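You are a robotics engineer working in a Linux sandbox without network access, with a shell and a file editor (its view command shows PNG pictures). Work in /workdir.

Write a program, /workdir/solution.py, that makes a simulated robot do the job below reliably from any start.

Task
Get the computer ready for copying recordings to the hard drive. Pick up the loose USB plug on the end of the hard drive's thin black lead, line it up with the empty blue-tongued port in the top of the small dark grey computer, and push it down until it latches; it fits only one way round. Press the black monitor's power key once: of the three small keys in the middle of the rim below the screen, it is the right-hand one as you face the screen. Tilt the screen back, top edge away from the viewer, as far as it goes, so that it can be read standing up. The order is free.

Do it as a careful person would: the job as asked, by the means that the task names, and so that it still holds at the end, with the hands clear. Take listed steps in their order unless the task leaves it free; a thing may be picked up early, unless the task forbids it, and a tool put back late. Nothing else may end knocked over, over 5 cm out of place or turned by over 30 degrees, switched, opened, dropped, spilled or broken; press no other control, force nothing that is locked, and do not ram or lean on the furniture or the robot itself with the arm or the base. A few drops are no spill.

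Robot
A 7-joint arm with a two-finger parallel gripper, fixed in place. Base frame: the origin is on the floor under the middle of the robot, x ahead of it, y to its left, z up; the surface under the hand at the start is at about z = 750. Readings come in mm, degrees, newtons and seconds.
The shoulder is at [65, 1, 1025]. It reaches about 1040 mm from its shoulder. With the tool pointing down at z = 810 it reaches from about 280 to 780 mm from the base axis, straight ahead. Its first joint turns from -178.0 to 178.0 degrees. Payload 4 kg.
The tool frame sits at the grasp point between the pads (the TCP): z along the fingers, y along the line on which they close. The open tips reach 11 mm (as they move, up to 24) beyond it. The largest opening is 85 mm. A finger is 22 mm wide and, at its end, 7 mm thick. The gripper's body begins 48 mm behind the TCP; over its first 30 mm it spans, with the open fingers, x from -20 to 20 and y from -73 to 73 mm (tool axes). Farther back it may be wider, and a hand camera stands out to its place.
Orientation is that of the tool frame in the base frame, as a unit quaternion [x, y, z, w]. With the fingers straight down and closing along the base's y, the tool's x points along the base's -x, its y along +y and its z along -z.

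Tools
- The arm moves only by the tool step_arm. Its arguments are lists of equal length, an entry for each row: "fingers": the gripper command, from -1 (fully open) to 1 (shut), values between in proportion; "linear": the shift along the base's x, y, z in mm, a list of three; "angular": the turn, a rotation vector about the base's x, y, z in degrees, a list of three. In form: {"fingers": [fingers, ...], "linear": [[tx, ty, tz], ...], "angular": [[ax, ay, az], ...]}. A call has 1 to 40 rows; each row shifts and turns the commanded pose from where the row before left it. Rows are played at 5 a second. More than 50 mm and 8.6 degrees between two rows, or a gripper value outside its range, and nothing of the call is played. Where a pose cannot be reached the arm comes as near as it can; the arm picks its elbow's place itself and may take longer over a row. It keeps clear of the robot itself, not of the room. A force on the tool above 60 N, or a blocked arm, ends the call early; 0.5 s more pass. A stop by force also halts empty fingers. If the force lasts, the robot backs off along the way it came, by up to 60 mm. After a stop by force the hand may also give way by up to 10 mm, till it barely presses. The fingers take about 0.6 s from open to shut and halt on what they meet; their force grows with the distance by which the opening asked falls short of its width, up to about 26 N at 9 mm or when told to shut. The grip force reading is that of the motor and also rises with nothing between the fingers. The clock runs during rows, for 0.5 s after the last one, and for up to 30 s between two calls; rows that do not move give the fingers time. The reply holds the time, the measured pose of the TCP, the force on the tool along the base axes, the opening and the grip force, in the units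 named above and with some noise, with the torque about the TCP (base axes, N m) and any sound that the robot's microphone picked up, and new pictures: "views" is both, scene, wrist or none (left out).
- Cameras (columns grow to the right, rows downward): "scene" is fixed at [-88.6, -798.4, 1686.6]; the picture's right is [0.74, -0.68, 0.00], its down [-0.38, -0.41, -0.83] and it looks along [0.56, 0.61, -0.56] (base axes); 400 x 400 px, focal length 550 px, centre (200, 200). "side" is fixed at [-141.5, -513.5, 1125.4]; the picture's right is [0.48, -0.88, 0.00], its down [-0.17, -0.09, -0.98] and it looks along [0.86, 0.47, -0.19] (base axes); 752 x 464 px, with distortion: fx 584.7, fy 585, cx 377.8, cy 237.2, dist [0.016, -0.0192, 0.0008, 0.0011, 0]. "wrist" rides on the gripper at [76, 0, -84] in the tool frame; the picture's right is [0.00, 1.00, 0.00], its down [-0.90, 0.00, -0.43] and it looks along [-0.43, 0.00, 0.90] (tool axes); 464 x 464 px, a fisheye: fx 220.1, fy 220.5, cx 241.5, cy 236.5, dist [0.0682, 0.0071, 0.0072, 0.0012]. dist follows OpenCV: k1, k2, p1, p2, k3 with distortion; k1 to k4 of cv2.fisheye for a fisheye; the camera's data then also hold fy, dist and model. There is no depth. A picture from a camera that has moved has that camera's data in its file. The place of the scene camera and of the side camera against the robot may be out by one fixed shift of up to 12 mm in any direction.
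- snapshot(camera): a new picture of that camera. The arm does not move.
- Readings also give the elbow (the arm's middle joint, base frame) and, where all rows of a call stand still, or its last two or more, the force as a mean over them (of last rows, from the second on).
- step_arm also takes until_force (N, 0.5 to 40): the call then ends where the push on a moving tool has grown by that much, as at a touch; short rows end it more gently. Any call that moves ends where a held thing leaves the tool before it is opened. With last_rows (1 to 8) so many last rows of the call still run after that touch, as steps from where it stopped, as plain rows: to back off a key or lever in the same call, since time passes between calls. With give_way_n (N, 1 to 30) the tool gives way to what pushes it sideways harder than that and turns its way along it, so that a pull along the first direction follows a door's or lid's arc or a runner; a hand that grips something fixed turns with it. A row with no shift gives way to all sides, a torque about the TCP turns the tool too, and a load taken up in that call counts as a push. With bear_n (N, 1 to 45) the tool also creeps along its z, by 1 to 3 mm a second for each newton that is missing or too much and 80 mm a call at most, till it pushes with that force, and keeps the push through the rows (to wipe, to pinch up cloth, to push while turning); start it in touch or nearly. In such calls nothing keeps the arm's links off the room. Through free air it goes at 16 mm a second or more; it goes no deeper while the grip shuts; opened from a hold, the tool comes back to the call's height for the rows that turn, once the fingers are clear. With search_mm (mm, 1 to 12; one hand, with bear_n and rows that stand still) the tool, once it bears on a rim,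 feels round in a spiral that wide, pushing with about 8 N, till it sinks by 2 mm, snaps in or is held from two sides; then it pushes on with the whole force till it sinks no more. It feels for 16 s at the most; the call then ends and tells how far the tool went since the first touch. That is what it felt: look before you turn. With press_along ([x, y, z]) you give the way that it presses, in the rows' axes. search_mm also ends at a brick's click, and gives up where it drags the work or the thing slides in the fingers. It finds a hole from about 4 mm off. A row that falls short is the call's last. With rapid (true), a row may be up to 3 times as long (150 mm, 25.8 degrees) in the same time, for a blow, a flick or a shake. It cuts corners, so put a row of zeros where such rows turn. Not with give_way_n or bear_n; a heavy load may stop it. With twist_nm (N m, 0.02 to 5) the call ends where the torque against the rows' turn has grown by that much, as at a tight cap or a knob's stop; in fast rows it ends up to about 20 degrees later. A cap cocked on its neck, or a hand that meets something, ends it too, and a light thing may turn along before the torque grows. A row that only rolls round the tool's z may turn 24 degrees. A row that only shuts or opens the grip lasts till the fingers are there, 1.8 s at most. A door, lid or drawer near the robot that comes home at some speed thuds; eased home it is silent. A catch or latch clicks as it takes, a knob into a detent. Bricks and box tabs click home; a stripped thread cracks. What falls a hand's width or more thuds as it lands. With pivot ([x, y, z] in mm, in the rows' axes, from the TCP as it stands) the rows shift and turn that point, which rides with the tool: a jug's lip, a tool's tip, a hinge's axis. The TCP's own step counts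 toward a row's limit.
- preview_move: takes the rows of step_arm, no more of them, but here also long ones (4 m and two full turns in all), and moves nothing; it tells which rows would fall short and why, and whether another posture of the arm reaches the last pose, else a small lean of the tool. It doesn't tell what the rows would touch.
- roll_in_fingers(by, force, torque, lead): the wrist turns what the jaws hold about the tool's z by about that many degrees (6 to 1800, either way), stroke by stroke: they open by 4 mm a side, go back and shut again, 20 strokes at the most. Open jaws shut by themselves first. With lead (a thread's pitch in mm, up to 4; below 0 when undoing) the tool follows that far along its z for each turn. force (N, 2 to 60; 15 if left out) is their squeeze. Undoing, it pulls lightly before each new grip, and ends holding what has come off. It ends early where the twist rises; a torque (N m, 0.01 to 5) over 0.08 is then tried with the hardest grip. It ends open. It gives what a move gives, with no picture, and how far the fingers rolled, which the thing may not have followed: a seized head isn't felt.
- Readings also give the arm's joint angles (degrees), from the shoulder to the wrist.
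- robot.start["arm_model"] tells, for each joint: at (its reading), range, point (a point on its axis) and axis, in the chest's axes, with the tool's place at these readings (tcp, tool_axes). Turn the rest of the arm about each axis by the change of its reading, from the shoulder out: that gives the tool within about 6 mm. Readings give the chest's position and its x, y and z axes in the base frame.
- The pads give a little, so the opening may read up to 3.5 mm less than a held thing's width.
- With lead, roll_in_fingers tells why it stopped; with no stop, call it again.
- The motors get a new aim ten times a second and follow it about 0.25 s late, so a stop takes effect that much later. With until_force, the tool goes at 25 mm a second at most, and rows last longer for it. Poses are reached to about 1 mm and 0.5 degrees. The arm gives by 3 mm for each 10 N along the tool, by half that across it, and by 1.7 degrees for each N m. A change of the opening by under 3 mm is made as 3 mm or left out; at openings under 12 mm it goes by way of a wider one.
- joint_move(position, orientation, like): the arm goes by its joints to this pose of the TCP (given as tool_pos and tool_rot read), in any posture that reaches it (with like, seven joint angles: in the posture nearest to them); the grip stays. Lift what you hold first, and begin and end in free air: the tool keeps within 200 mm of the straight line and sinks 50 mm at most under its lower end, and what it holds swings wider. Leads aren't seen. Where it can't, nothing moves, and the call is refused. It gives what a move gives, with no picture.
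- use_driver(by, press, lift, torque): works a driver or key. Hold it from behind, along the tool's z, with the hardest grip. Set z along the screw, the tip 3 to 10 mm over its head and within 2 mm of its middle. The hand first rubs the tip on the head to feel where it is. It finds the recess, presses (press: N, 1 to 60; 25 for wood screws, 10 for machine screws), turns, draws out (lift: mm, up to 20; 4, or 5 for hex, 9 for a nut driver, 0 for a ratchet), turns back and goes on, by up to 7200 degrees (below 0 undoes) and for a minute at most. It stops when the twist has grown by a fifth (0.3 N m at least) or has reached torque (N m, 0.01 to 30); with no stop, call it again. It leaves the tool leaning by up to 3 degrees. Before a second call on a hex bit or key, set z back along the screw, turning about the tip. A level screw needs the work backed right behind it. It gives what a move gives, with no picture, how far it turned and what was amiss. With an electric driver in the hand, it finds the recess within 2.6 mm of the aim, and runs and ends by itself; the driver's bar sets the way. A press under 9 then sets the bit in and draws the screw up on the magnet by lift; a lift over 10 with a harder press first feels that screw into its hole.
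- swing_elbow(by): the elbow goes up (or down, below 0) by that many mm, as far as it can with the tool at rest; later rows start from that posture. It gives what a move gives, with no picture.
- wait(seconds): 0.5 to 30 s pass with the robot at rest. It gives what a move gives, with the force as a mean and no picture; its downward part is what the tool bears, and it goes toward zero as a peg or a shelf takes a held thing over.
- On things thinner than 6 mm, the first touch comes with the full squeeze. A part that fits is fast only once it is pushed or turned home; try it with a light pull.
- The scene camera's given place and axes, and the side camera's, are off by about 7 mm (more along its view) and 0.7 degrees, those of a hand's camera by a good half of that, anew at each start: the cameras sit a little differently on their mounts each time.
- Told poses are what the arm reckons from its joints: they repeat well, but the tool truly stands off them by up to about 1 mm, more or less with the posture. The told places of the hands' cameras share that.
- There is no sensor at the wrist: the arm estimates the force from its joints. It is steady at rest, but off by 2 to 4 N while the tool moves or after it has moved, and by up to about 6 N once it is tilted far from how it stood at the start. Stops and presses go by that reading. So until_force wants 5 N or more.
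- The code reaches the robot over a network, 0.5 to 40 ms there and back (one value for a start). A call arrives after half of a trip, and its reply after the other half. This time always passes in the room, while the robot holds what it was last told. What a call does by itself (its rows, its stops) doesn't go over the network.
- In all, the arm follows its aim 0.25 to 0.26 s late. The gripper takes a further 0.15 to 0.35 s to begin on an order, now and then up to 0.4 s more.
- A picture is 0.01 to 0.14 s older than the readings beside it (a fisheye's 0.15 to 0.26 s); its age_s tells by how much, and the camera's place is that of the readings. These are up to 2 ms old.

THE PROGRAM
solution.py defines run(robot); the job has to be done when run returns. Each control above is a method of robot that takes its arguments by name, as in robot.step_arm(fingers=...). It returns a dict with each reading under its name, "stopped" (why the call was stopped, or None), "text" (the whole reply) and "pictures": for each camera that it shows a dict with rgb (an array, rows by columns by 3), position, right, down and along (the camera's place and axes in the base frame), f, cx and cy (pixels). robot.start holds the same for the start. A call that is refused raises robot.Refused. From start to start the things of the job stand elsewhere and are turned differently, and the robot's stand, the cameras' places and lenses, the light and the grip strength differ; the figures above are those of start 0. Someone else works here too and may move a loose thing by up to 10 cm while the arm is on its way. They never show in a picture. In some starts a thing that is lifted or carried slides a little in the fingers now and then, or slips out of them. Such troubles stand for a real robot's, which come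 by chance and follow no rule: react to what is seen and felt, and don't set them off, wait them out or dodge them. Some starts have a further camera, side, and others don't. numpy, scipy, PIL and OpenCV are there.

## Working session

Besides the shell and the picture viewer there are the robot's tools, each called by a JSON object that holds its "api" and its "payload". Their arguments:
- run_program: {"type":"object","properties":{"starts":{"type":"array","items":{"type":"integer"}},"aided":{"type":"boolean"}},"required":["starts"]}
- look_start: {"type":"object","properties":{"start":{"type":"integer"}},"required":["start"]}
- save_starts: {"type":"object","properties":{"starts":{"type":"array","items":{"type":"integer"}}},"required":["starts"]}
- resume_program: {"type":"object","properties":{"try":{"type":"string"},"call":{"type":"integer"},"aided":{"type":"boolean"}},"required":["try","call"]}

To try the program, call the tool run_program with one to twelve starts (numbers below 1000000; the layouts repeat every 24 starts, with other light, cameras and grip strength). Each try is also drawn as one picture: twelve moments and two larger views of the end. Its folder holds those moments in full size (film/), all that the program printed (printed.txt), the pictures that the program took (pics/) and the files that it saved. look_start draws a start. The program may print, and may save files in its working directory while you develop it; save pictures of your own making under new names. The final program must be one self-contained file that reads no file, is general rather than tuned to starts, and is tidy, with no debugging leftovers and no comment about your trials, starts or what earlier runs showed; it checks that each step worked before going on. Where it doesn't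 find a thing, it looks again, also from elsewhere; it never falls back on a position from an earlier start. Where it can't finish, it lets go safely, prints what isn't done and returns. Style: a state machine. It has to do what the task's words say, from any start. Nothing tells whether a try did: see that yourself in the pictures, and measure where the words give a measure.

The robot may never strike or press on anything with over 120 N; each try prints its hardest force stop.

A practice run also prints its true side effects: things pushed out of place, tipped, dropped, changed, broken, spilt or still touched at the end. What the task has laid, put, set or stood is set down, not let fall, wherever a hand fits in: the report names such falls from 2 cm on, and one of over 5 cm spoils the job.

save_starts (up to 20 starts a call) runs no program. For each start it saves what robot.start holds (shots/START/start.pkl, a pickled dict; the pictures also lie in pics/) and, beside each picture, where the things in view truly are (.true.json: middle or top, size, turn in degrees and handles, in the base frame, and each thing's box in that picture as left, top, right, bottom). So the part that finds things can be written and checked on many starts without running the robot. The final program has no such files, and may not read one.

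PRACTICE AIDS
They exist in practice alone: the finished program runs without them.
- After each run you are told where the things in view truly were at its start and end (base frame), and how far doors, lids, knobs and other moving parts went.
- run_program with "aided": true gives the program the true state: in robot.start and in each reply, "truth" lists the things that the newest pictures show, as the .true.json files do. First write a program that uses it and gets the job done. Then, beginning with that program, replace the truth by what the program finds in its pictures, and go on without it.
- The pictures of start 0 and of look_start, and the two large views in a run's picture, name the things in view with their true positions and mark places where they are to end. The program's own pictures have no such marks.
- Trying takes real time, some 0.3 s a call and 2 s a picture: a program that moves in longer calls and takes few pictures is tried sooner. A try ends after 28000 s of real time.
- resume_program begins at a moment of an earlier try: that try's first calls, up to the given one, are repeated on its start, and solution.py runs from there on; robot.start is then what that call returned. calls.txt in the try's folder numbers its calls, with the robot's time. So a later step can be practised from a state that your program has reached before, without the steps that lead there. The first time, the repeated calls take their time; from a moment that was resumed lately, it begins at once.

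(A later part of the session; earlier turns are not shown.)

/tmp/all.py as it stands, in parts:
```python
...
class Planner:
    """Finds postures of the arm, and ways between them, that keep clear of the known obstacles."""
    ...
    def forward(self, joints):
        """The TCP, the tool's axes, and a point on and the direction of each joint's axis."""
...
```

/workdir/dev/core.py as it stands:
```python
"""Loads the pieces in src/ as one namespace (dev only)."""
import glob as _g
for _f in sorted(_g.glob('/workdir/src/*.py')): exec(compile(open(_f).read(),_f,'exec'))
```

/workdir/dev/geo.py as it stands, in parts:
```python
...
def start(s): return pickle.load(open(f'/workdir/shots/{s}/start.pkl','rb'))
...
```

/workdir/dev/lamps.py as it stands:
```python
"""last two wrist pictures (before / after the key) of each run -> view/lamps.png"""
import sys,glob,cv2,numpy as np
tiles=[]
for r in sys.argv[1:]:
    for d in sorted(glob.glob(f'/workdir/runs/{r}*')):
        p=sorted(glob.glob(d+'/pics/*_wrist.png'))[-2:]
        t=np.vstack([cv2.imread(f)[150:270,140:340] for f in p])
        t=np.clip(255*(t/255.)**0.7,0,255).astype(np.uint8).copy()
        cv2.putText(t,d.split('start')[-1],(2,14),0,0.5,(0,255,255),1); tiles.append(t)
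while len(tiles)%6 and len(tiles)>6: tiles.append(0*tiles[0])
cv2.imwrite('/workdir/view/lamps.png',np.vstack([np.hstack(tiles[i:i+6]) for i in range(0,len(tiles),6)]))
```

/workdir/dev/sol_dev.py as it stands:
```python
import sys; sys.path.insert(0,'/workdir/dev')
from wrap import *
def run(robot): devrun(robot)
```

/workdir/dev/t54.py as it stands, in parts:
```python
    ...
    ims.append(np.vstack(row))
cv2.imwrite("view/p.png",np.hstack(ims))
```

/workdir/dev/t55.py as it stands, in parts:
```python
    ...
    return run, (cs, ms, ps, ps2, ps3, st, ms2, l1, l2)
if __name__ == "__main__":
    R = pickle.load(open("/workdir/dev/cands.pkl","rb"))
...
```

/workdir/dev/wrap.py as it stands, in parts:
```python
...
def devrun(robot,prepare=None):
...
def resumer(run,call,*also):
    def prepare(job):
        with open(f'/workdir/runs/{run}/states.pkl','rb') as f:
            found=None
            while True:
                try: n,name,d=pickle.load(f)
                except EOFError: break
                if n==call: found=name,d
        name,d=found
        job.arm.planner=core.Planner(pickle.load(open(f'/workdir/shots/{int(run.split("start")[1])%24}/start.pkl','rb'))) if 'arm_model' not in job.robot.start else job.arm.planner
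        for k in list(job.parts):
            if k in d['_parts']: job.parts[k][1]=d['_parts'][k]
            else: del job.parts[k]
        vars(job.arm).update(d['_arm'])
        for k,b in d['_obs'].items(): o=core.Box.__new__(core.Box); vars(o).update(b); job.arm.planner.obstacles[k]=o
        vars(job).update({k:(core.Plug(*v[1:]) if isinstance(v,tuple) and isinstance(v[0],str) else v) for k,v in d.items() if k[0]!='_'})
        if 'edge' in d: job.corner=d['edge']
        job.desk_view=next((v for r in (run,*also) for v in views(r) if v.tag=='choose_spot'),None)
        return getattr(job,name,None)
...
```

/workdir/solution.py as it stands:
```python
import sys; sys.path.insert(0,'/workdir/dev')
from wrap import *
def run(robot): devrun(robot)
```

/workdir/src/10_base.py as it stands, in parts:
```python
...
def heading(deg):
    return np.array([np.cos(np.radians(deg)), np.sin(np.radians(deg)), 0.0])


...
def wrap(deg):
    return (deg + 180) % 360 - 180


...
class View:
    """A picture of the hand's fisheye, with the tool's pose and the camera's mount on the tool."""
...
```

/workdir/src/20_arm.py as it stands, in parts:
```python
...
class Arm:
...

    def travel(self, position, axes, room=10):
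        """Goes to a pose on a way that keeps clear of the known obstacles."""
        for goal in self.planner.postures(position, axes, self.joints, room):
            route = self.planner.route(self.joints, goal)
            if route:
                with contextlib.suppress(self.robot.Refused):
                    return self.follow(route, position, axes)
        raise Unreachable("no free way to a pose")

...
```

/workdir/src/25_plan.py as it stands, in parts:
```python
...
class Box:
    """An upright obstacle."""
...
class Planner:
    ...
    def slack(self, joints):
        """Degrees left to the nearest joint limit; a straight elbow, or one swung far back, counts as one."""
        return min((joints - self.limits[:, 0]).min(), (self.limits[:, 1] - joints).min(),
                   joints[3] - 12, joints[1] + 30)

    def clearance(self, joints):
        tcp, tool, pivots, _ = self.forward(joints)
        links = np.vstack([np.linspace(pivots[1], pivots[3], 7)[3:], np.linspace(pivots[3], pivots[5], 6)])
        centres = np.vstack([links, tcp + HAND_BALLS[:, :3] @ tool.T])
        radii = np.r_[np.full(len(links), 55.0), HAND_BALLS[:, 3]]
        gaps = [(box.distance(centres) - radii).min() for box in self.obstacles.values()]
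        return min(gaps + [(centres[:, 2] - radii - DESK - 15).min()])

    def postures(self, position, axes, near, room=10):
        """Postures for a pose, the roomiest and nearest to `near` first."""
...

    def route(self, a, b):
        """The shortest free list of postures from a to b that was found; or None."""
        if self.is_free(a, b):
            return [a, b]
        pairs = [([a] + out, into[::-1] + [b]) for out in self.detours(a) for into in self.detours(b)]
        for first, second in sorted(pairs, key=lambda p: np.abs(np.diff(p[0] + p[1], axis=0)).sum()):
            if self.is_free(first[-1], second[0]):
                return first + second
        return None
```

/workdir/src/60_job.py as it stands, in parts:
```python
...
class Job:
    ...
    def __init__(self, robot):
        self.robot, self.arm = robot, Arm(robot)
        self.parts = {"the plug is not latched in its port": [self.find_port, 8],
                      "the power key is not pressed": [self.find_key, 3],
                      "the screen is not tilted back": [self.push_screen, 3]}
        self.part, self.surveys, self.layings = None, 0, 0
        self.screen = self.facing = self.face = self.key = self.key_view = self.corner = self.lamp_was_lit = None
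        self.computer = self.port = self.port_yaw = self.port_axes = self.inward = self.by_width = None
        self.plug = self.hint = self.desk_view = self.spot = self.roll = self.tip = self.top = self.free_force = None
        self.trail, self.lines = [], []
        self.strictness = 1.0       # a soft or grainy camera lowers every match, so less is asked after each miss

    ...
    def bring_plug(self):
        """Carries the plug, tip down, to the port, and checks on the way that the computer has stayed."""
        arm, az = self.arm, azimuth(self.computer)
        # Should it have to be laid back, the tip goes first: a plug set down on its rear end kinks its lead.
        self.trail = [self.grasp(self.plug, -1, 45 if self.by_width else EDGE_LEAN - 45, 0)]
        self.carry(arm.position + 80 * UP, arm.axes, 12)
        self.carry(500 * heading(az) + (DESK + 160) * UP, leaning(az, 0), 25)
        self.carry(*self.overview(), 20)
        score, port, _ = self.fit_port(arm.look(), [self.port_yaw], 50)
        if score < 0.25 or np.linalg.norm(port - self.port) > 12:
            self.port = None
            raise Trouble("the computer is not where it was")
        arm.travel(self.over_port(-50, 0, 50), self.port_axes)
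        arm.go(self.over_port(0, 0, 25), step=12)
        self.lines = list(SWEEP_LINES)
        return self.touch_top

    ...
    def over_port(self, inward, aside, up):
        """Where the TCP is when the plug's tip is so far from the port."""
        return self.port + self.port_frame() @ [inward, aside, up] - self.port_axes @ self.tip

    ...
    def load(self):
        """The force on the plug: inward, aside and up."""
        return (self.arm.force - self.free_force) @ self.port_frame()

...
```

```bash
cd /workdir && for d in runs/109_*; do echo $d $(grep -h "# find_plug\|# find_top\|# find_port\|# label\|plug_stands" $d/log.txt | awk '{sub("find_","",$2); printf "%s%s ", substr($2,1,2), $3}'); done | cut -c1-330; python3 dev/lamps.py 109 2>&1 | tail -1; grep -h "^==" runs/109_start70001/log.txt | awk '{printf "%s:%s ",$2,$4}'; cat dev/har.py | head -50
cat > dev/exp_soft.py <<'E'
import sys; sys.path.insert(0,'/workdir/dev')
from wrap import *
import cv2
rng=np.random.default_rng(1); init=core.View.__init__
def init2(v,picture,*a):
    if not picture.get('worse'):
        x=cv2.GaussianBlur(picture['rgb'].astype(np.float32),(0,0),0.6)+rng.normal(0,2.8,picture['rgb'].shape)
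        picture['rgb'],picture['worse']=np.clip(np.rint(x),0,255).astype(np.uint8),True
    init(v,picture,*a)
core.View.__init__=init2
def run(robot): devrun(robot)
E
cp dev/exp_soft.py solution.py
```

```text
runs/109_start48245 to0.61 to0.45 to0.43 po0.87 po0.49 po0.95 pl1.16 pl1.36 pl1.27 la0.32 pl1.23 pl1.2 la0.18 pl1.45 po0.62 pl0.64 to0.55 to0.54
runs/109_start70001 to0.58 to0.51 to0.49 po0.56 po0.81 po0.94 pl1.36 pl1.36 pl1.08 la0.36 pl1.41 pl1.33 la0.19 pl1.32 po0.59 pl0.95 to0.55 to0.54
runs/109_start70044 to0.63 to0.56 to0.52 po0.48 po0.86 po0.95 pl1.18 pl1.44 pl1.23 la0.35 pl1.64 pl1.4 la0.24 pl1.61 po0.43 pl1.06 to0.49 to0.51
runs/109_start70058 to0.5 to0.51 to0.47 po0.5 po0.74 po0.93 pl1.48 pl1.51 pl1.28 la0.36 pl1.57 pl1.58 la0.18 pl1.75 po0.44 pl0.52 to0.54 to0.49
runs/109_start70059 to0.55 to0.52 to0.5 po0.61 po0.82 po0.95 pl1.31 pl1.35 pl1.31 la0.37 pl1.56 pl1.41 la0.22 pl1.63 po0.6 pl0.68 to0.53 to0.5
runs/109_start70061 to0.58 to0.46 to0.45 po0.88 po0.49 po0.94 pl1.4 pl1.47 pl1.28 la0.41 pl1.58 pl1.33 la0.18 pl1.52 po0.67 pl0.53 to0.56 to0.55
runs/109_start70087 to0.61 to0.55 to0.49 po0.47 po0.85 po0.95 pl1.44 pl1.58 pl1.6 la0.39 pl1.65 pl1.78 la0.21 pl1.91 po0.74 pl0.47 to0.52 to0.49
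next_part:0 survey:0 next_part:10 find_port:10 seek_plug:18 choose_spot:30 check_lie:35 shift_plug:35 check_lie:54 view_plug:57 roll_plug:60 bed_plug:68 bring_plug:71 touch_top:79 sweep:82 lift_tip:98 touch_top:101 sweep:104 lift_tip:127 touch_top:130 sweep:133 push_home:147 let_go:157 finish_part:170 next_part:170 find_key:170 feel_rim:183 press_key:200 finish_part:209 next_part:209 push_screen:209 finish_part:235 next_part:235 withdraw:235 """Dev harness: logs every call, records views."""
import sys,pickle,os; sys.path.insert(0,'/workdir/dev')
import numpy as np
SKIP=('time','tool_pos','tool_rot','contact_force','ft_torque','opening','finger_force','joint angles','elbow','chest position','chest axes',"joints allow a turn about the tool's z of",'mean force')
def LOG(*a):
    with open('log.txt','a') as f: print(*a,file=f)
class Spy:
    def __init__(s,r): s.r=r; s.start=r.start; s.Refused=r.Refused; s.n=0; s.last=r.start; s.T={t['name']:t for t in r.start.get('truth',[])}
    def __getattr__(s,k):
        f=getattr(s.r,k)
        def g(**a):
            l=f(**a)
            if k=='preview_move': return l
            s.n+=1
            for t in l.get('truth',[]): s.T[t['name']]=t
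            if 'tool_pos' in l:
                s.last=l
                ex=[x for x in l['text'].split('\n') if x.split(':')[0] not in SKIP and 'picture' not in x]
                LOG(s.n,k[:5],l['time'],l['tool_pos'],'F',l['contact_force'],'o',l['opening'],l['finger_force'],'q',[round(x) for x in l['joint angles']],l['stopped'] or '',ex or '','PIC' if l.get('pictures') else '')
            return l
        return g
def keep(v,tag,spy=None):
    with open('views.pkl','ab') as f: pickle.dump((tag,v.rgb,v.focal,v.centre,v.dist,v.position,v.axes,dict(spy.T) if spy else {},v.tcp,v.tool),f)
    return v
def views(run):
    import core; out=[]
    with open(f'/workdir/runs/{run}/views.pkl','rb') as f:
        while True:
            try: t=pickle.load(f)
            except EOFError: return out
            v=core.View.__new__(core.View); v.tag,v.rgb,v.focal,v.centre,v.dist,v.position,v.axes,v.T=t[:8]; out.append(v)
            v.picture=dict(rgb=v.rgb,f=v.focal[0],fy=v.focal[1],cx=v.centre[0]+.5,cy=v.centre[1]+.5,dist=v.dist)
            if len(t)>8: v.tcp,v.tool=t[8:]; continue
            if os.path.exists(f'/workdir/runs/{run}/mount.pkl'):
                m=pickle.load(open(f'/workdir/runs/{run}/mount.pkl','rb')); v.tool=v.axes@m[1].T; v.tcp=v.position-v.tool@m[0]; v.mount=m

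DATA=[f'033_start{s}' for s in (96,100,101,105,108,113,114,116,118,143)]
def truth_of(run):
    import geo; return geo.truth(int(run.split('start')[1])%24)
```

{"api": "run_program", "payload": {"starts": [48245,237,70001], "aided": true}}

```text
start 48245: the program ran to its end; ended at 329 s after 189 calls; force stops 0; side effects: none; picture: runs/110_start48245/film.png
truly, at the start (base frame, mm): hard drive plug middle [442.0, -209.0, 757.0], turned 33.0 degrees; small computer middle [851.0, 60.0, 815.0], turned 178.0 degrees; monitor screen middle [636.0, -384.0, 962.0], turned to 0.0 degrees (shut -15.0, open 4.0); hard drive lead middle [540.0, -77.0, 753.0]; video plug middle [778.0, 2.0, 895.0], turned 178.0 degrees; tuner display middle [516.0, -345.0, 800.0], turned to -0.0 degrees (shut -150.0, open 150.0); external hard drive middle [690.0, -75.0, 758.0], turned -90.0 degrees; pliers handle middle [433.0, -328.0, 758.0], turned to -0.0 degrees (shut 0.0, open 62.0); monitor video lead middle [732.0, -169.0, 789.0]; clip tuner middle [513.0, -354.0, 774.0], turned -26.0 degrees; side cutting pliers middle [352.0, -329.0, 757.0], turned -90.0 degrees; mahogany ukulele c string tuning peg middle [460.0, -368.0, 768.0], turned to -0.0 degrees (shut 0.0, open 360.0); tuner clip lever middle [510.0, -359.0, 761.0], turned to -3.3 degrees (shut -3.0, open 20.0)
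truly, at the end (base frame, mm): hard drive plug middle [878.0, 129.0, 891.0], turned 179.0 degrees; small computer middle [851.0, 60.0, 815.0], turned 178.0 degrees; monitor screen middle [648.0, -378.0, 968.0], turned to -15.0 degrees (shut -15.0, open 4.0); video plug middle [778.0, 2.0, 895.0], turned 178.0 degrees; hard drive lead middle [751.0, 56.0, 848.0]; computer power button middle [811.0, 131.0, 881.0], slid to -0.0 (shut 0.0, open 2.0); external hard drive middle [694.0, -53.0, 758.0], turned -111.0 degrees; capo lever middle [739.0, 215.0, 755.0], turned to 0.0 degrees (shut 0.0, open -24.0); monitor video lead middle [732.0, -169.0, 789.0]; ukulele capo middle [732.0, 242.0, 755.0], turned -90.0 degrees; computer cord middle [911.0, -98.0, 787.0]; computer plug middle [1018.0, -110.0, 880.0], turned -90.0 degrees; monitor cord middle [759.0, -209.0, 763.0]; spruce ukulele a string tuning peg middle [548.0, 323.0, 774.0], turned to 0.0 degrees (shut 0.0, open 360.0); headphones middle [905.0, 250.0, 1377.0], turned -90.0 degrees; wax tin lid middle [785.0, 385.0, 768.0], turned -90.0 degrees
truly, parts that move: monitor screen turns from -15 (shut) to 4 (open) degrees: 0 at the start, -15 to 0.3 on the way, -15 at the end; tuner display turns from -150 (shut) to 150 (open) degrees: -0 at the start, -0 to -0 on the way, -0 at the end; pliers handle turns from 0 (shut) to 62 (open) degrees: -0 at the start, -0 to -0 on the way, -0 at the end; mahogany ukulele c string tuning peg turns from 0 (shut) to 360 (open) degrees: -0 at the start, -0 to -0 on the way, -0 at the end; tuner clip lever turns from -3 (shut) to 20 (open) degrees: -3.3 at the start, -3.3 to -3.3 on the way, -3.3 at the end; spruce ukulele e string tuning peg turns from 0 (shut) to 360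 (open) degrees: 0 at the start, 0 to 0 on the way, 0 at the end; spruce ukulele a string tuning peg turns from 0 (shut) to 360 (open) degrees: 0 at the start, 0 to 0 on the way, 0 at the end; computer power button slides from 0 (shut) to 2 (open) mm: -0 at the start, -0 to -0 on the way, -0 at the end
shift_plug the plug is not where it was seen
END []

start 237: the program ran to its end; ended at 413 s after 226 calls; force stops 0; side effects: none; picture: runs/110_start237/film.png
truly, at the start (base frame, mm): hard drive plug middle [442.0, -209.0, 757.0], turned 33.0 degrees; small computer middle [905.0, 158.0, 815.0], turned -95.0 degrees; monitor power key middle [621.0, -398.0, 820.0], slid to -0.0 (shut 0.0, open 1.0); monitor screen middle [636.0, -384.0, 962.0], turned to 0.0 degrees (shut -15.0, open 4.0)
truly, at the end (base frame, mm): hard drive plug middle [837.0, 189.0, 891.0], turned -94.0 degrees; small computer middle [905.0, 158.0, 815.0], turned -95.0 degrees; monitor power key middle [602.0, -410.0, 836.0], slid to -0.0 (shut 0.0, open 1.0); monitor screen middle [648.0, -378.0, 968.0], turned to -15.0 degrees (shut -15.0, open 4.0); computer power button middle [832.0, 122.0, 881.0], slid to -0.0 (shut 0.0, open 2.0); hard drive lead middle [771.0, 117.0, 831.0]; video plug middle [959.0, 82.0, 895.0], turned -95.0 degrees; capo lever middle [739.0, 215.0, 755.0], turned to 0.0 degrees (shut 0.0, open -24.0); ukulele capo middle [732.0, 242.0, 755.0], turned -90.0 degrees; external hard drive middle [727.0, -27.0, 758.0], turned -146.0 degrees; monitor video lead middle [782.0, -124.0, 786.0]; wax tin lid middle [785.0, 385.0, 768.0], turned -90.0 degrees; stubby screwdriver middle [925.0, 320.0, 766.0], turned -65.0 degrees;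 wax tin middle [785.0, 385.0, 760.0], turned -90.0 degrees; computer cord middle [1013.0, -7.0, 792.0]; computer plug middle [1018.0, -110.0, 880.0], turned -90.0 degrees
truly, parts that move: monitor power key slides from 0 (shut) to 1 (open) mm: -0 at the start, -0 to -0 on the way, -0 at the end; monitor screen turns from -15 (shut) to 4 (open) degrees: 0 at the start, -15 to 0.2 on the way, -15 at the end; tuner display turns from -150 (shut) to 150 (open) degrees: -0 at the start, -0 to -0 on the way, -0 at the end; computer power button slides from 0 (shut) to 2 (open) mm: -0 at the start, -0 to -0 on the way, -0 at the end; capo lever turns from 0 (shut) to -24 (open) degrees: 0 at the start, 0 to 0 on the way, 0 at the end; spruce ukulele e string tuning peg turns from 0 (shut) to 360 (open) degrees: 0 at the start, 0 to 0 on the way, 0 at the end; spruce ukulele a string tuning peg turns from 0 (shut) to 360 (open) degrees: 0 at the start, 0 to 0 on the way, 0 at the end; monitor dimmer key slides from 0 (shut) to 1 (open) mm: -0 at the start, -0 to -0 on the way, -0 at the end
find_port the computer's top is not where it was seen
find_port the computer is not in sight
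find_port the computer's top is not where it was seen
find_port the computer is not in sight
END []

start 70001: the program ran to its end; ended at 340 s after 187 calls; force stops 0; side effects: none; picture: runs/110_start70001/film.png
truly, at the start (base frame, mm): hard drive plug middle [442.0, -159.0, 757.0], turned 33.0 degrees; small computer middle [898.0, 94.0, 815.0], turned -74.0 degrees; monitor power key middle [621.0, -348.0, 820.0], slid to -0.0 (shut 0.0, open 1.0); monitor screen middle [636.0, -334.0, 962.0], turned to 0.0 degrees (shut -15.0, open 4.0); hard drive lead middle [540.0, -27.0, 753.0]; external hard drive middle [690.0, -25.0, 758.0], turned -90.0 degrees; spruce ukulele e string tuning peg middle [548.0, 339.0, 765.0], turned to 0.0 degrees (shut 0.0, open 360.0)
truly, at the end (base frame, mm): hard drive plug middle [823.0, 100.0, 891.0], turned -75.0 degrees; small computer middle [898.0, 94.0, 815.0], turned -74.0 degrees; monitor power key middle [602.0, -360.0, 836.0], slid to -0.0 (shut 0.0, open 1.0); monitor screen middle [648.0, -328.0, 968.0], turned to -15.0 degrees (shut -15.0, open 4.0); computer power button middle [841.0, 34.0, 881.0], slid to -0.0 (shut 0.0, open 2.0); hard drive lead middle [729.0, 49.0, 828.0]; video plug middle [974.0, 41.0, 895.0], turned -74.0 degrees; external hard drive middle [690.0, -25.0, 758.0], turned -90.0 degrees; monitor video lead middle [788.0, -113.0, 786.0]; computer plug middle [1018.0, -60.0, 880.0], turned -90.0 degrees; capo lever middle [739.0, 265.0, 755.0], turned to 0.0 degrees (shut 0.0, open -24.0); ukulele capo middle [732.0, 292.0, 755.0], turned -90.0 degrees; monitor cord middle [759.0, -159.0, 763.0]; computer cord middle [1006.0, -4.0, 775.0]; monitor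 plug middle [1018.0, -180.0, 880.0], turned -90.0 degrees; spruce ukulele e string tuning peg middle [548.0, 339.0, 765.0], turned to 0.0 degrees (shut 0.0, open 360.0)
truly, parts that move: monitor power key slides from 0 (shut) to 1 (open) mm: -0 at the start, -0 to -0 on the way, -0 at the end; monitor screen turns from -15 (shut) to 4 (open) degrees: 0 at the start, -15 to 0.4 on the way, -15 at the end; spruce ukulele e string tuning peg turns from 0 (shut) to 360 (open) degrees: 0 at the start, 0 to 0 on the way, 0 at the end; spruce ukulele a string tuning peg turns from 0 (shut) to 360 (open) degrees: 0 at the start, 0 to 0 on the way, 0 at the end; capo lever turns from 0 (shut) to -24 (open) degrees: 0 at the start, 0 to 0 on the way, 0 at the end; computer power button slides from 0 (shut) to 2 (open) mm: -0 at the start, -0 to -0 on the way, -0 at the end; spruce ukulele c string tuning peg turns from 0 (shut) to 360 (open) degrees: -0 at the start, -0 to -0 on the way, -0 at the end; tuner display turns from -150 (shut) to 150 (open) degrees: -0 at the start, -0 to -0 on the way, -0 at the end
END []
```

```bash
cd /workdir; for d in runs/110_*; do echo $d $(grep -h "# find_plug\|# find_top\|# find_port\|# label\|plug_stands\|^!!" $d/log.txt | awk '{sub("find_","",$2); if($1=="!!") printf "|| "; else printf "%s%s ", substr($2,1,2), $3}'); done | cut -c1-420
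cat > dev/drv.py <<'E'
import glob, re, sys, numpy as np
rows={}
for d in sorted(sum([glob.glob(f"/workdir/runs/{r}_*") for r in sys.argv[1:]],[])):
    st=None; seq=[]
    try: L=open(d+"/log.txt").read().splitlines()
    except OSError: continue
    for l in L:
        if l.startswith("=="): st=l.split()[1]
        m=re.search(r"# drive \[(.*?)\] (\S+)",l)
        if m: seq.append((st,np.array(eval(m[1])),float(m[2])))
        if l.startswith("END"): st="end"
    if not seq: continue
    _,p0,y0=seq[0]; last={}
    for s,p,y in seq: last[s]=f"{np.linalg.norm(p-p0):.0f}mm/{abs((y-y0+180)%360-180):.0f}"
    n=int(d.split("start")[1])
    rows.setdefault(n%24,[]).append(f"{n}: "+" ".join(f"{k}={last[k]}" for k in ("view_plug","bring_plug","let_go","end") if k in last))
for k in sorted(rows): print(k," | ".join(rows[k][-2:]))
E
python3 dev/drv.py 071 084 101 102 109 110
```

```text
runs/110_start237 to0.46 to0.4 to0.38 po0.37 po0.63 || || to0.47 to0.48 to0.45 po0.37 po0.63 || || to0.43 to0.42 to0.38 po0.4 po0.65 po0.91 pl1.19 pl1.45 pl1.43 la0.37 pl1.61 pl1.4 la0.17 pl1.63 po0.39 pl0.44 to0.51 to0.45
runs/110_start48245 to0.6 to0.45 to0.43 po0.84 po0.44 po0.94 pl1.15 pl1.25 pl1.23 la0.33 pl1.33 pl1.11 || pl1.03 pl0.88 pl1.52 pl1.24 pl1.16 la0.17 la0.15 pl1.38 po0.58 pl0.64 to0.53 to0.51
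runs/110_start70001 to0.57 to0.51 to0.49 po0.46 po0.75 po0.94 pl1.33 pl1.36 pl1.06 la0.35 pl1.38 pl1.36 la0.19 pl1.37 po0.53 pl0.95 to0.53 to0.52
0 288: view_plug=0mm/0 bring_plug=0mm/0 let_go=85mm/75 end=85mm/75
1 289: view_plug=0mm/0 bring_plug=0mm/0 let_go=53mm/46 end=53mm/46
2 242: view_plug=0mm/0 bring_plug=0mm/0 let_go=38mm/34 end=38mm/34 | 70058: view_plug=0mm/0 bring_plug=0mm/0 let_go=38mm/34 end=38mm/34
3 243: view_plug=0mm/0 bring_plug=0mm/0 let_go=28mm/25 end=28mm/25 | 70059: view_plug=0mm/0 bring_plug=0mm/0 let_go=28mm/25 end=28mm/25
4 292: view_plug=0mm/0 bring_plug=0mm/0 let_go=87mm/77 end=87mm/77
5 70061: view_plug=0mm/0 bring_plug=0mm/0 let_go=21mm/21 end=21mm/21 | 48245: view_plug=0mm/0 bring_plug=0mm/0 let_go=22mm/21 end=22mm/21
6 294: view_plug=0mm/0 bring_plug=0mm/0 let_go=48mm/40 end=48mm/40
7 295: view_plug=0mm/0 bring_plug=0mm/0 let_go=13mm/10 end=13mm/10 | 70087: view_plug=0mm/0 bring_plug=0mm/0 let_go=4mm/4 end=4mm/4
8 296: view_plug=0mm/0 bring_plug=0mm/0 let_go=43mm/36 end=43mm/36
9 249: view_plug=0mm/0 bring_plug=0mm/0 let_go=3mm/2 end=3mm/2 | 24249: view_plug=0mm/0 bring_plug=0mm/0 let_go=4mm/3 end=4mm/3
10 298: bring_plug=0mm/0 let_go=57mm/50 end=57mm/50
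11 299: bring_plug=0mm/0 let_go=47mm/42 end=47mm/42
12 252: view_plug=0mm/0 bring_plug=0mm/0 let_go=0mm/0 end=0mm/0 | 70044: view_plug=0mm/0 bring_plug=0mm/0 let_go=0mm/0 end=0mm/0
13 301: view_plug=0mm/0 bring_plug=20mm/17 let_go=58mm/52 end=58mm/52
14 302: view_plug=0mm/0 bring_plug=0mm/0 let_go=45mm/39 end=45mm/39
15 255: bring_plug=0mm/0 let_go=19mm/16 end=19mm/16
16 256: view_plug=0mm/0 bring_plug=0mm/0 let_go=33mm/28 end=33mm/28
17 70001: view_plug=0mm/0 bring_plug=0mm/0 let_go=0mm/0 end=0mm/0 | 70001: view_plug=0mm/0 bring_plug=0mm/0 let_go=0mm/0 end=0mm/0
18 258: bring_plug=0mm/0 let_go=30mm/29 end=30mm/29 | 282: bring_plug=0mm/0 let_go=31mm/28 end=31mm/28
20 308: view_plug=0mm/0 bring_plug=40mm/32 let_go=62mm/54 end=62mm/54
21 24501: view_plug=0mm/0 bring_plug=39mm/33 let_go=64mm/58 end=64mm/58 | 237: view_plug=0mm/0 bring_plug=44mm/40 let_go=61mm/56 end=61mm/56
22 262: view_plug=0mm/0 bring_plug=0mm/0 let_go=0mm/0 end=0mm/0
23 263: view_plug=0mm/0 bring_plug=0mm/0 let_go=1mm/0 end=1mm/0 | 24551: view_plug=0mm/0 bring_plug=0mm/0 let_go=1mm/1 end=1mm/1
```

```bash
cd /workdir && ls runs/084_start288 runs/084_start288/film; grep -n "== bring_plug" -A22 runs/084_start288/log.txt | cut -c1-170; grep -n "== let_go" -A18 runs/084_start288/log.txt | grep "#"; ls runs/084_start288/pics | grep png | tail -9; python3 - <<'E'
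import json
for n in ("wrist","scene","side"):
    t=json.load(open(f'shots/0/pics/000_{n}.true.json'))
    t=t if isinstance(t,list) else t.get('things',t)
    for x in t:
        if 'hard drive' in x['name']: print(n,{k:v for k,v in x.items() if k!='box'})
E
```

```text
runs/084_start288:
calls.txt
film
film.png
log.txt
pics
printed.txt
solution.py
states.pkl
views.pkl

runs/084_start288/film:
00_0s.png
01_21s.png
02_46s.png
03_64s.png
04_86s.png
05_106s.png
06_136s.png
07_165s.png
08_194s.png
09_230s.png
10_285s.png
11_322s.png
110:== bring_plug call 66
111-67 step_ 148.6 [419.1, 135.2, 858.8] F [0.1, -1.5, -4.1] o 8.0 30.7 q [-9, 30, -17, 113, -19, 44, -64]   
112-68 step_ 152.2 [490.6, 97.6, 908.9] F [-0.8, -2.4, -1.4] o 8.0 30.3 q [-6, 29, -27, 99, 16, 56, -16]   
113-69 step_ 155.9 [739.1, 148.0, 1028.8] F [0.9, -0.3, -2.2] o 8.0 30.7 q [4, 28, -12, 93, 31, 12, -29]   
114-70 step_ 156.6 [740.0, 146.2, 1030.0] F [0.7, 0.7, -1.5] o 8.0 31.2 q [4, 28, -12, 92, 31, 13, -29]   
115-71 step_ 157.7 [739.9, 146.3, 1029.9] F [0.8, 0.7, -1.5] o 8.0 30.8 q [4, 28, -12, 93, 31, 13, -29]   PIC
116-  # plug [756.0, 149.0, 1013.0] [989.0, 1038.0] in tool [-1.6  0.5 23.4] tilt 20
117-  # drive [690.0, -25.0, 758.0] -90.0
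118-  # find_port 0.66 [912.6 240.5 880. ] 172.0
119-72 joint 161.2 [819.7, 282.0, 1036.7] F [2.6, -1.4, -0.4] o 8.0 30.9 q [17, 41, -6, 85, -19, -12, 10]   
120-73 joint 164.8 [842.2, 250.8, 963.1] F [3.8, 0.8, 0.2] o 8.0 30.4 q [31, 53, 1, 77, -73, -37, 53]   
121-74 step_ 166.3 [892.1, 243.4, 939.2] F [0.5, 1.8, -0.3] o 8.0 31.0 q [28, 59, 1, 66, -76, -33, 58]   
122-== touch_top call 74
123-75 step_ 167.4 [901.1, 243.2, 926.9] F [1.4, 0.2, 1.9] o 8.0 30.7 q [27, 61, 1, 64, -76, -32, 57]   
124-76 step_ 173.7 [900.9, 243.1, 914.1] F [1.9, 0.6, 2.1] o 8.0 31.2 q [28, 63, 2, 65, -73, -33, 53] stopped in row 29: the force on the tool changed by as much as was a
125-  # nudge [9.5 0.7 0.9] [0.4 0.5 0.2] 
126-77 step_ 174.8 [900.7, 243.3, 914.2] F [1.2, 0.2, 4.0] o 8.0 31.1 q [28, 63, 2, 65, -74, -33, 54]   
127-  # nudge [9.2 0.7 0.9] [-0.2 -0.   2.1] 
128-== sweep call 77
129-78 step_ 175.9 [900.6, 243.2, 914.1] F [3.2, 0.8, 3.2] o 8.0 31.1 q [28, 63, 2, 65, -73, -33, 54]   
130-  # nudge [9.1 0.6 0.8] [1.7 0.8 1.3] 
131-79 step_ 177.0 [899.5, 242.9, 914.0] F [4.6, 1.4, 2.5] o 8.0 30.7 q [28, 62, 2, 65, -73, -33, 53]   
132-  # nudge [8.1 0.2 0.7] [3.  1.6 0.6] 
164-  # nudge [  5.2  -0.3 -11.4] [ 1.9  2.  13.2] 
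166-  # nudge [  5.2  -0.3 -11.5] [ 0.9  1.5 12.1] 
168-  # nudge [  5.1  -0.2 -11.5] [ 2.8  1.6 10.4] 
170-  # nudge [  5.2  -0.3 -11.5] [0.5 0.7 8.1] 
172-  # nudge [  5.2  -0.3 -11.5] [1.4 0.9 6.4] 
174-  # nudge [  5.1  -0.2 -11.5] [0.4 0.4 5.6] 
176-  # nudge [  5.   -0.2 -11.6] [1.7 0.7 3. ] 
178-  # nudge [  5.   -0.2 -11.5] [2.9 0.4 1.5] 
073_wrist.png
082_wrist.png
093_wrist.png
133_wrist.png
136_wrist.png
139_wrist.png
144_wrist.png
169_wrist.png
210_wrist.png
wrist {'name': 'hard drive plug', 'centre': [442.0, -159.0, 757.0], 'size': [15.0, 8.0, 46.0], 'yaw': 33.0, 'tilt': 90, 'foot_top_z': [750.0, 765.0]}
scene {'name': 'hard drive plug', 'centre': [442.0, -159.0, 757.0], 'size': [15.0, 8.0, 46.0], 'yaw': 33.0, 'tilt': 90, 'foot_top_z': [750.0, 765.0]}
side {'name': 'hard drive plug', 'centre': [442.0, -159.0, 757.0], 'size': [15.0, 8.0, 46.0], 'yaw': 33.0, 'tilt': 90, 'foot_top_z': [750.0, 765.0]}
```

```bash
cd /workdir && python3 - <<'E'
import cv2, numpy as np
ims=[]
for n in ["093","133","210"]:
    im=cv2.imread(f"runs/084_start288/pics/{n}_wrist.png"); im=np.clip((im/255.)**0.6*255,0,255).astype(np.uint8)
    im=cv2.resize(im,None,fx=1.3,fy=1.3,interpolation=cv2.INTER_CUBIC); cv2.putText(im,n,(5,20),0,0.7,(0,255,255),2); ims.append(im)
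f=[cv2.imread(f"runs/084_start288/film/{n}.png") for n in ("06_136s","07_165s","11_322s")]
print(f[0].shape)
f=[cv2.resize(np.clip((x/255.)**0.6*255,0,255).astype(np.uint8)[100:320,100:320],(603,603),interpolation=cv2.INTER_CUBIC) for x in f]
cv2.imwrite("view/p.png",np.vstack([np.hstack(ims),np.hstack(f)]))
E
grep "# drive" runs/084_start288/log.txt | tail -3
```

```text
(400, 640, 3)
  # drive [690.0, -25.0, 758.0] -90.0
  # drive [739.0, 44.0, 758.0] -165.0
  # drive [739.0, 44.0, 758.0] -165.0
```

View /workdir/view/p.png

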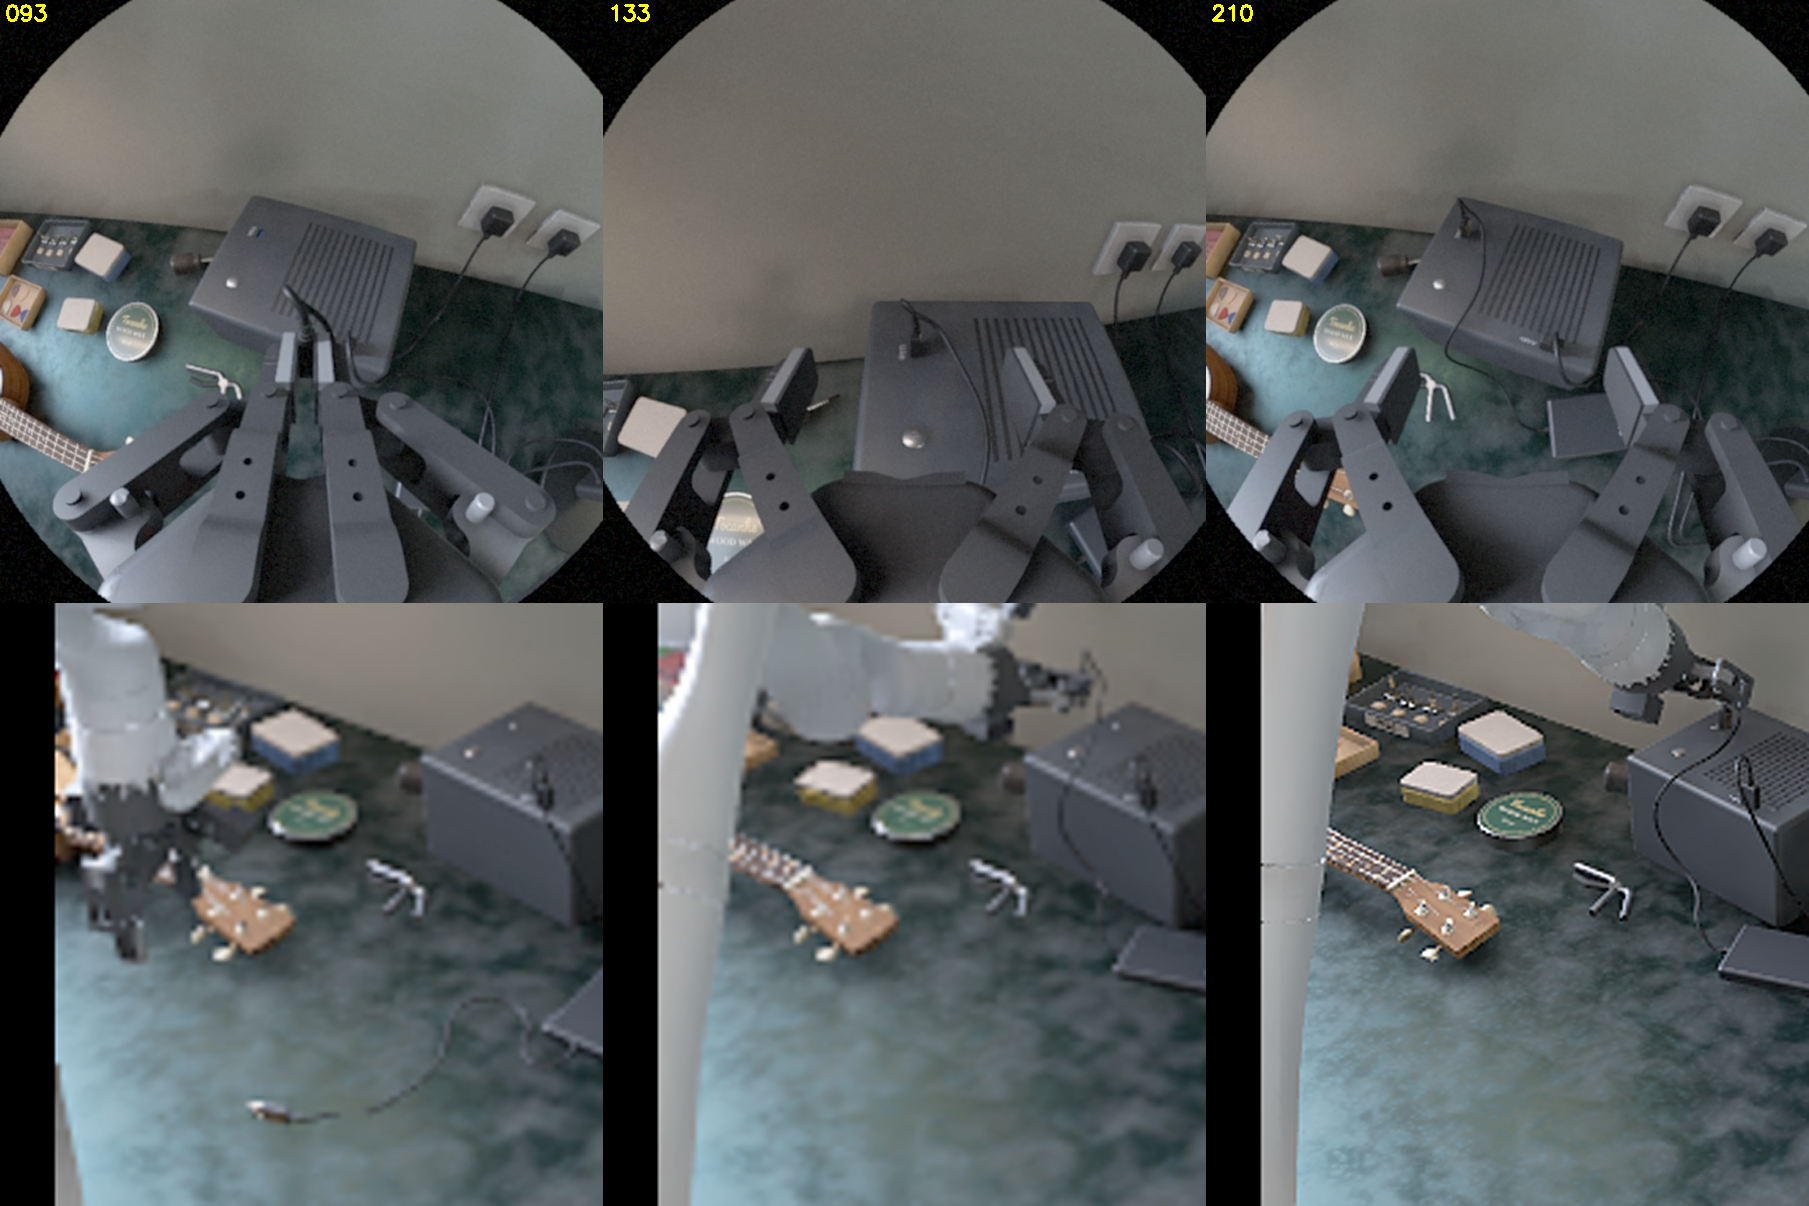

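```bash
cd /workdir; cat > dev/drag.py <<'E'
import sys, glob, re, pickle; sys.path.insert(0,"/workdir/dev")
import numpy as np, core
from core import *
def states(d):
    out=[]
    with open(d+"/states.pkl","rb") as f:
        while True:
            try: out.append(pickle.load(f))
            except EOFError: return out
def analyse(d):
    n=int(d.split("start")[1]); P=Planner(pickle.load(open(f"/workdir/shots/{n%24}/start.pkl","rb")))
    st=next((s for s in states(d) if s[1]=="touch_top"),None)
    if not st: return
    st=st[2]; L=open(d+"/log.txt").read()
    dr=[(np.array(eval(a)),float(b)) for a,b in re.findall(r"# drive \[(.*?)\] (\S+)",L)]
    ex=dr[0][0]+58*heading(dr[0][1]-90); rear=st["tip"]+st["port_axes"].T@(52*UP)
    part=L[L.index("== bring_plug"):]; part=part[:part.index("== touch_top")]
    qs=[(k,np.array(eval(q),float)) for k,q in re.findall(r"^\d+ (\w+) .* q (\[.*?\])",part,re.M)]
    def D(q): t,a=P.forward(q)[:2]; return np.linalg.norm(t+a@rear-ex)
    j0=next(i for i,(k,q) in enumerate(qs) if k=="joint")
    over=D(qs[j0-1][1]); swing=max(D(q) for (_,a),(_,b) in zip(qs[j0-1:-1],qs[j0:-1]) for q in np.linspace(a,b,12))
    at=lambda i,u: np.linalg.norm(st["port"]+i*st["inward"]+(u+52)*UP-ex)
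    print(f"{n%24:2d} {n:6d} {'width' if st['by_width'] else 'edge '} overview {over:.0f} swing {swing:.0f} (0,25) {at(0,25):.0f} (10,14) {at(10,14):.0f} (10,0) {at(10,0):.0f} home {at(0,-12):.0f} ->",
          f"{np.linalg.norm(dr[-1][0]-dr[0][0]):.0f} mm {abs(wrap(dr[-1][1]-dr[0][1])):.0f} deg")
if __name__=="__main__":
    seen=set()
    for d in sorted(sum([glob.glob(f"/workdir/runs/{r}_*") for r in sys.argv[1:]],[]),key=lambda d:int(d.split("start")[1])%24):
        k=int(d.split("start")[1])%24
        if k not in seen: seen.add(k); analyse(d)
E
python3 dev/drag.py 084 109 071
```

```text
 0    288 edge  overview 357 swing 479 (0,25) 435 (10,14) 435 (10,0) 430 home 419 -> 85 mm 75 deg
 1    289 edge  overview 354 swing 413 (0,25) 412 (10,14) 415 (10,0) 408 home 396 -> 53 mm 46 deg
 2  70058 width overview 334 swing 410 (0,25) 335 (10,14) 334 (10,0) 326 home 315 -> 38 mm 34 deg
 3  70059 width overview 326 swing 372 (0,25) 320 (10,14) 319 (10,0) 311 home 299 -> 28 mm 25 deg
 4    292 edge  overview 347 swing 492 (0,25) 430 (10,14) 431 (10,0) 425 home 415 -> 87 mm 77 deg
 5    293 edge  overview 319 swing 373 (0,25) 377 (10,14) 378 (10,0) 371 home 358 -> 34 mm 32 deg
 6    294 edge  overview 333 swing 374 (0,25) 396 (10,14) 399 (10,0) 392 home 379 -> 48 mm 40 deg
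 7    295 edge  overview 310 swing 337 (0,25) 344 (10,14) 345 (10,0) 338 home 324 -> 13 mm 10 deg
 8    296 edge  overview 335 swing 381 (0,25) 395 (10,14) 397 (10,0) 391 home 377 -> 43 mm 36 deg
 9    249 width overview 346 swing 348 (0,25) 317 (10,14) 317 (10,0) 309 home 296 -> 3 mm 2 deg
10    298 edge  overview 360 swing 420 (0,25) 424 (10,14) 427 (10,0) 421 home 408 -> 57 mm 50 deg
11    299 edge  overview 348 swing 401 (0,25) 410 (10,14) 412 (10,0) 405 home 393 -> 47 mm 42 deg
12  70044 width overview 307 swing 307 (0,25) 267 (10,14) 263 (10,0) 253 home 241 -> 0 mm 0 deg
13    301 edge  overview 352 swing 412 (0,25) 431 (10,14) 434 (10,0) 428 home 415 -> 58 mm 52 deg
14    302 edge  overview 346 swing 390 (0,25) 402 (10,14) 404 (10,0) 398 home 385 -> 45 mm 39 deg
15    255 width overview 319 swing 361 (0,25) 311 (10,14) 310 (10,0) 301 home 289 -> 19 mm 16 deg
16    256 width overview 332 swing 386 (0,25) 318 (10,14) 316 (10,0) 308 home 296 -> 33 mm 28 deg
17  70001 width overview 339 swing 339 (0,25) 303 (10,14) 303 (10,0) 295 home 280 -> 0 mm 0 deg
18    282 width overview 331 swing 389 (0,25) 294 (10,14) 290 (10,0) 281 home 270 -> 31 mm 28 deg
20    308 edge  overview 376 swing 409 (0,25) 438 (10,14) 441 (10,0) 435 home 422 -> 62 mm 54 deg
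21    261 width overview 389 swing 450 (0,25) 389 (10,14) 389 (10,0) 382 home 372 -> 56 mm 51 deg
22    262 width overview 305 swing 322 (0,25) 271 (10,14) 266 (10,0) 256 home 245 -> 0 mm 0 deg
23    263 width overview 325 swing 351 (0,25) 310 (10,14) 307 (10,0) 299 home 288 -> 1 mm 0 deg
```

```bash
cd /workdir && python3 - <<'E'
def edit(p,*pairs):
    s=open(p).read()
    for a,b in pairs:
        assert s.count(a)==1,(p,a,s.count(a)); s=s.replace(a,b)
    open(p,'w').write(s)
edit('src/25_plan.py',('''    def route(self, a, b):
''','''    def beeline(self, a, b):
        """Postures from a to b in which shoulder and elbow keep the TCP on a straight line; None if not free."""
        count, free = int(np.abs(b - a).max() / 30) + 2, [0, 1, 3]
        route = list(np.linspace(a, b, count))
        for joints, place in zip(route, np.linspace(self.forward(a)[0], self.forward(b)[0], count)):
            for _ in range(6):
                tcp, _, pivots, hinges = self.forward(joints)
                joints[free] += np.degrees(np.linalg.pinv(np.cross(hinges, tcp - pivots)[free].T) @ (place - tcp))
        if all(self.slack(joints) > 0 and self.clearance(joints) > 20 for joints in route[1:-1]):
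            return route if all(map(self.is_free, route, route[1:])) else None
        return None

    def route(self, a, b):
'''))
edit('src/20_arm.py',('''    def travel(self, position, axes, room=10):
        """Goes to a pose on a way that keeps clear of the known obstacles."""
        for goal in self.planner.postures(position, axes, self.joints, room):
            route = self.planner.route(self.joints, goal)
''','''    def travel(self, position, axes, room=10, direct=False):
        """Goes to a pose on a way that keeps clear of the known obstacles; if `direct`, without swinging out."""
        for goal in self.planner.postures(position, axes, self.joints, room):
            route = direct and self.planner.beeline(self.joints, goal) or self.planner.route(self.joints, goal)
'''))
edit('src/60_job.py',('''        arm.travel(self.over_port(-50, 0, 50), self.port_axes)
''','''        arm.travel(self.over_port(-50, 0, 50), self.port_axes, direct=True)     # the lead has little to spare
'''))
E
cat > dev/drag2.py <<'E'
import sys; sys.path.insert(0,"/workdir/dev")
from drag import *
seen=set()
for d in sorted(sum([glob.glob(f"/workdir/runs/{r}_*") for r in ("084","109","071")],[]),key=lambda d:int(d.split("start")[1])%24):
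    n=int(d.split("start")[1])
    if n%24 in seen: continue
    seen.add(n%24); P=Planner(pickle.load(open(f"/workdir/shots/{n%24}/start.pkl","rb")))
    st=next(s for s in states(d) if s[1]=="touch_top")[2]; L=open(d+"/log.txt").read()
    for k,b in st['_obs'].items(): o=Box.__new__(Box); vars(o).update(b); P.obstacles[k]=o
    dr=[(np.array(eval(a)),float(b)) for a,b in re.findall(r"# drive \[(.*?)\] (\S+)",L)]
    ex=dr[0][0]+58*heading(dr[0][1]-90); rear=st["tip"]+st["port_axes"].T@(52*UP)
    part=L[L.index("== bring_plug"):]; part=part[:part.index("== touch_top")]
    qs=[(k,np.array(eval(q),float)) for k,q in re.findall(r"^\d+ (\w+) .* q (\[.*?\])",part,re.M)]
    j0=next(i for i,(k,q) in enumerate(qs) if k=="joint"); a,b=qs[j0-1][1],qs[-2][1]
    def D(q): t,x=P.forward(q)[:2]; return np.linalg.norm(t+x@rear-ex)
    def tipz(q): t,x=P.forward(q)[:2]; return (t+x@st["tip"])[2]
    r=P.beeline(a,b); old=np.linspace(a,b,30)
    if r is None: print(n%24,"NONE",a,b,round(P.clearance(a)),round(P.clearance(b))); continue
    path=np.vstack([np.linspace(x,y,8) for x,y in zip(r,r[1:])])
    print(f"{n%24:2d} stops {len(r)-1} pull {max(map(D,old)):.0f}->{max(map(D,path)):.0f} clear {min(map(P.clearance,old)):.0f}->{min(map(P.clearance,path)):.0f} tip z {min(map(tipz,path)):.0f} |q6| {min(abs(q[5]) for q in r):.0f} slack {min(map(P.slack,r)):.0f}")
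E
python3 dev/drag2.py
```

```text
 0 stops 4 pull 481->422 clear 62->62 tip z 928 |q6| 0 slack 51
 1 stops 3 pull 415->397 clear 71->71 tip z 938 |q6| 0 slack 53
 2 stops 3 pull 398->340 clear 64->74 tip z 938 |q6| 13 slack 33
 3 stops 3 pull 382->330 clear 64->74 tip z 937 |q6| 11 slack 31
 4 stops 4 pull 487->417 clear 65->65 tip z 931 |q6| 2 slack 54
 5 stops 2 pull 373->361 clear 59->59 tip z 926 |q6| 9 slack 42
 6 stops 2 pull 374->374 clear 48->48 tip z 931 |q6| 6 slack 52
 7 stops 2 pull 338->328 clear 46->46 tip z 926 |q6| 9 slack 42
 8 stops 2 pull 382->379 clear 69->69 tip z 935 |q6| 6 slack 51
 9 stops 4 pull 353->346 clear 60->70 tip z 931 |q6| 11 slack 28
10 stops 3 pull 414->397 clear 56->56 tip z 923 |q6| 3 slack 60
11 stops 3 pull 403->391 clear 68->68 tip z 934 |q6| 1 slack 51
12 stops 4 pull 307->307 clear 52->62 tip z 923 |q6| 7 slack 16
13 stops 2 pull 412->408 clear 63->63 tip z 930 |q6| 3 slack 59
14 stops 2 pull 390->385 clear 65->65 tip z 931 |q6| 7 slack 50
15 stops 3 pull 358->319 clear 54->62 tip z 923 |q6| 12 slack 32
16 stops 3 pull 380->332 clear 64->68 tip z 930 |q6| 12 slack 34
17 stops 4 pull 339->339 clear 60->60 tip z 937 |q6| 11 slack 30
18 stops 4 pull 398->331 clear 57->57 tip z 927 |q6| 7 slack 34
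20 stops 2 pull 409->409 clear 54->54 tip z 920 |q6| 4 slack 58
21 stops 3 pull 454->392 clear 54->62 tip z 924 |q6| 14 slack 36
22 stops 4 pull 325->305 clear 47->68 tip z 931 |q6| 4 slack 9
23 stops 4 pull 349->325 clear 53->65 tip z 926 |q6| 10 slack 32
```

```bash
cd /workdir && cp dev/sol_dev.py solution.py
```

```text
(no output)
```

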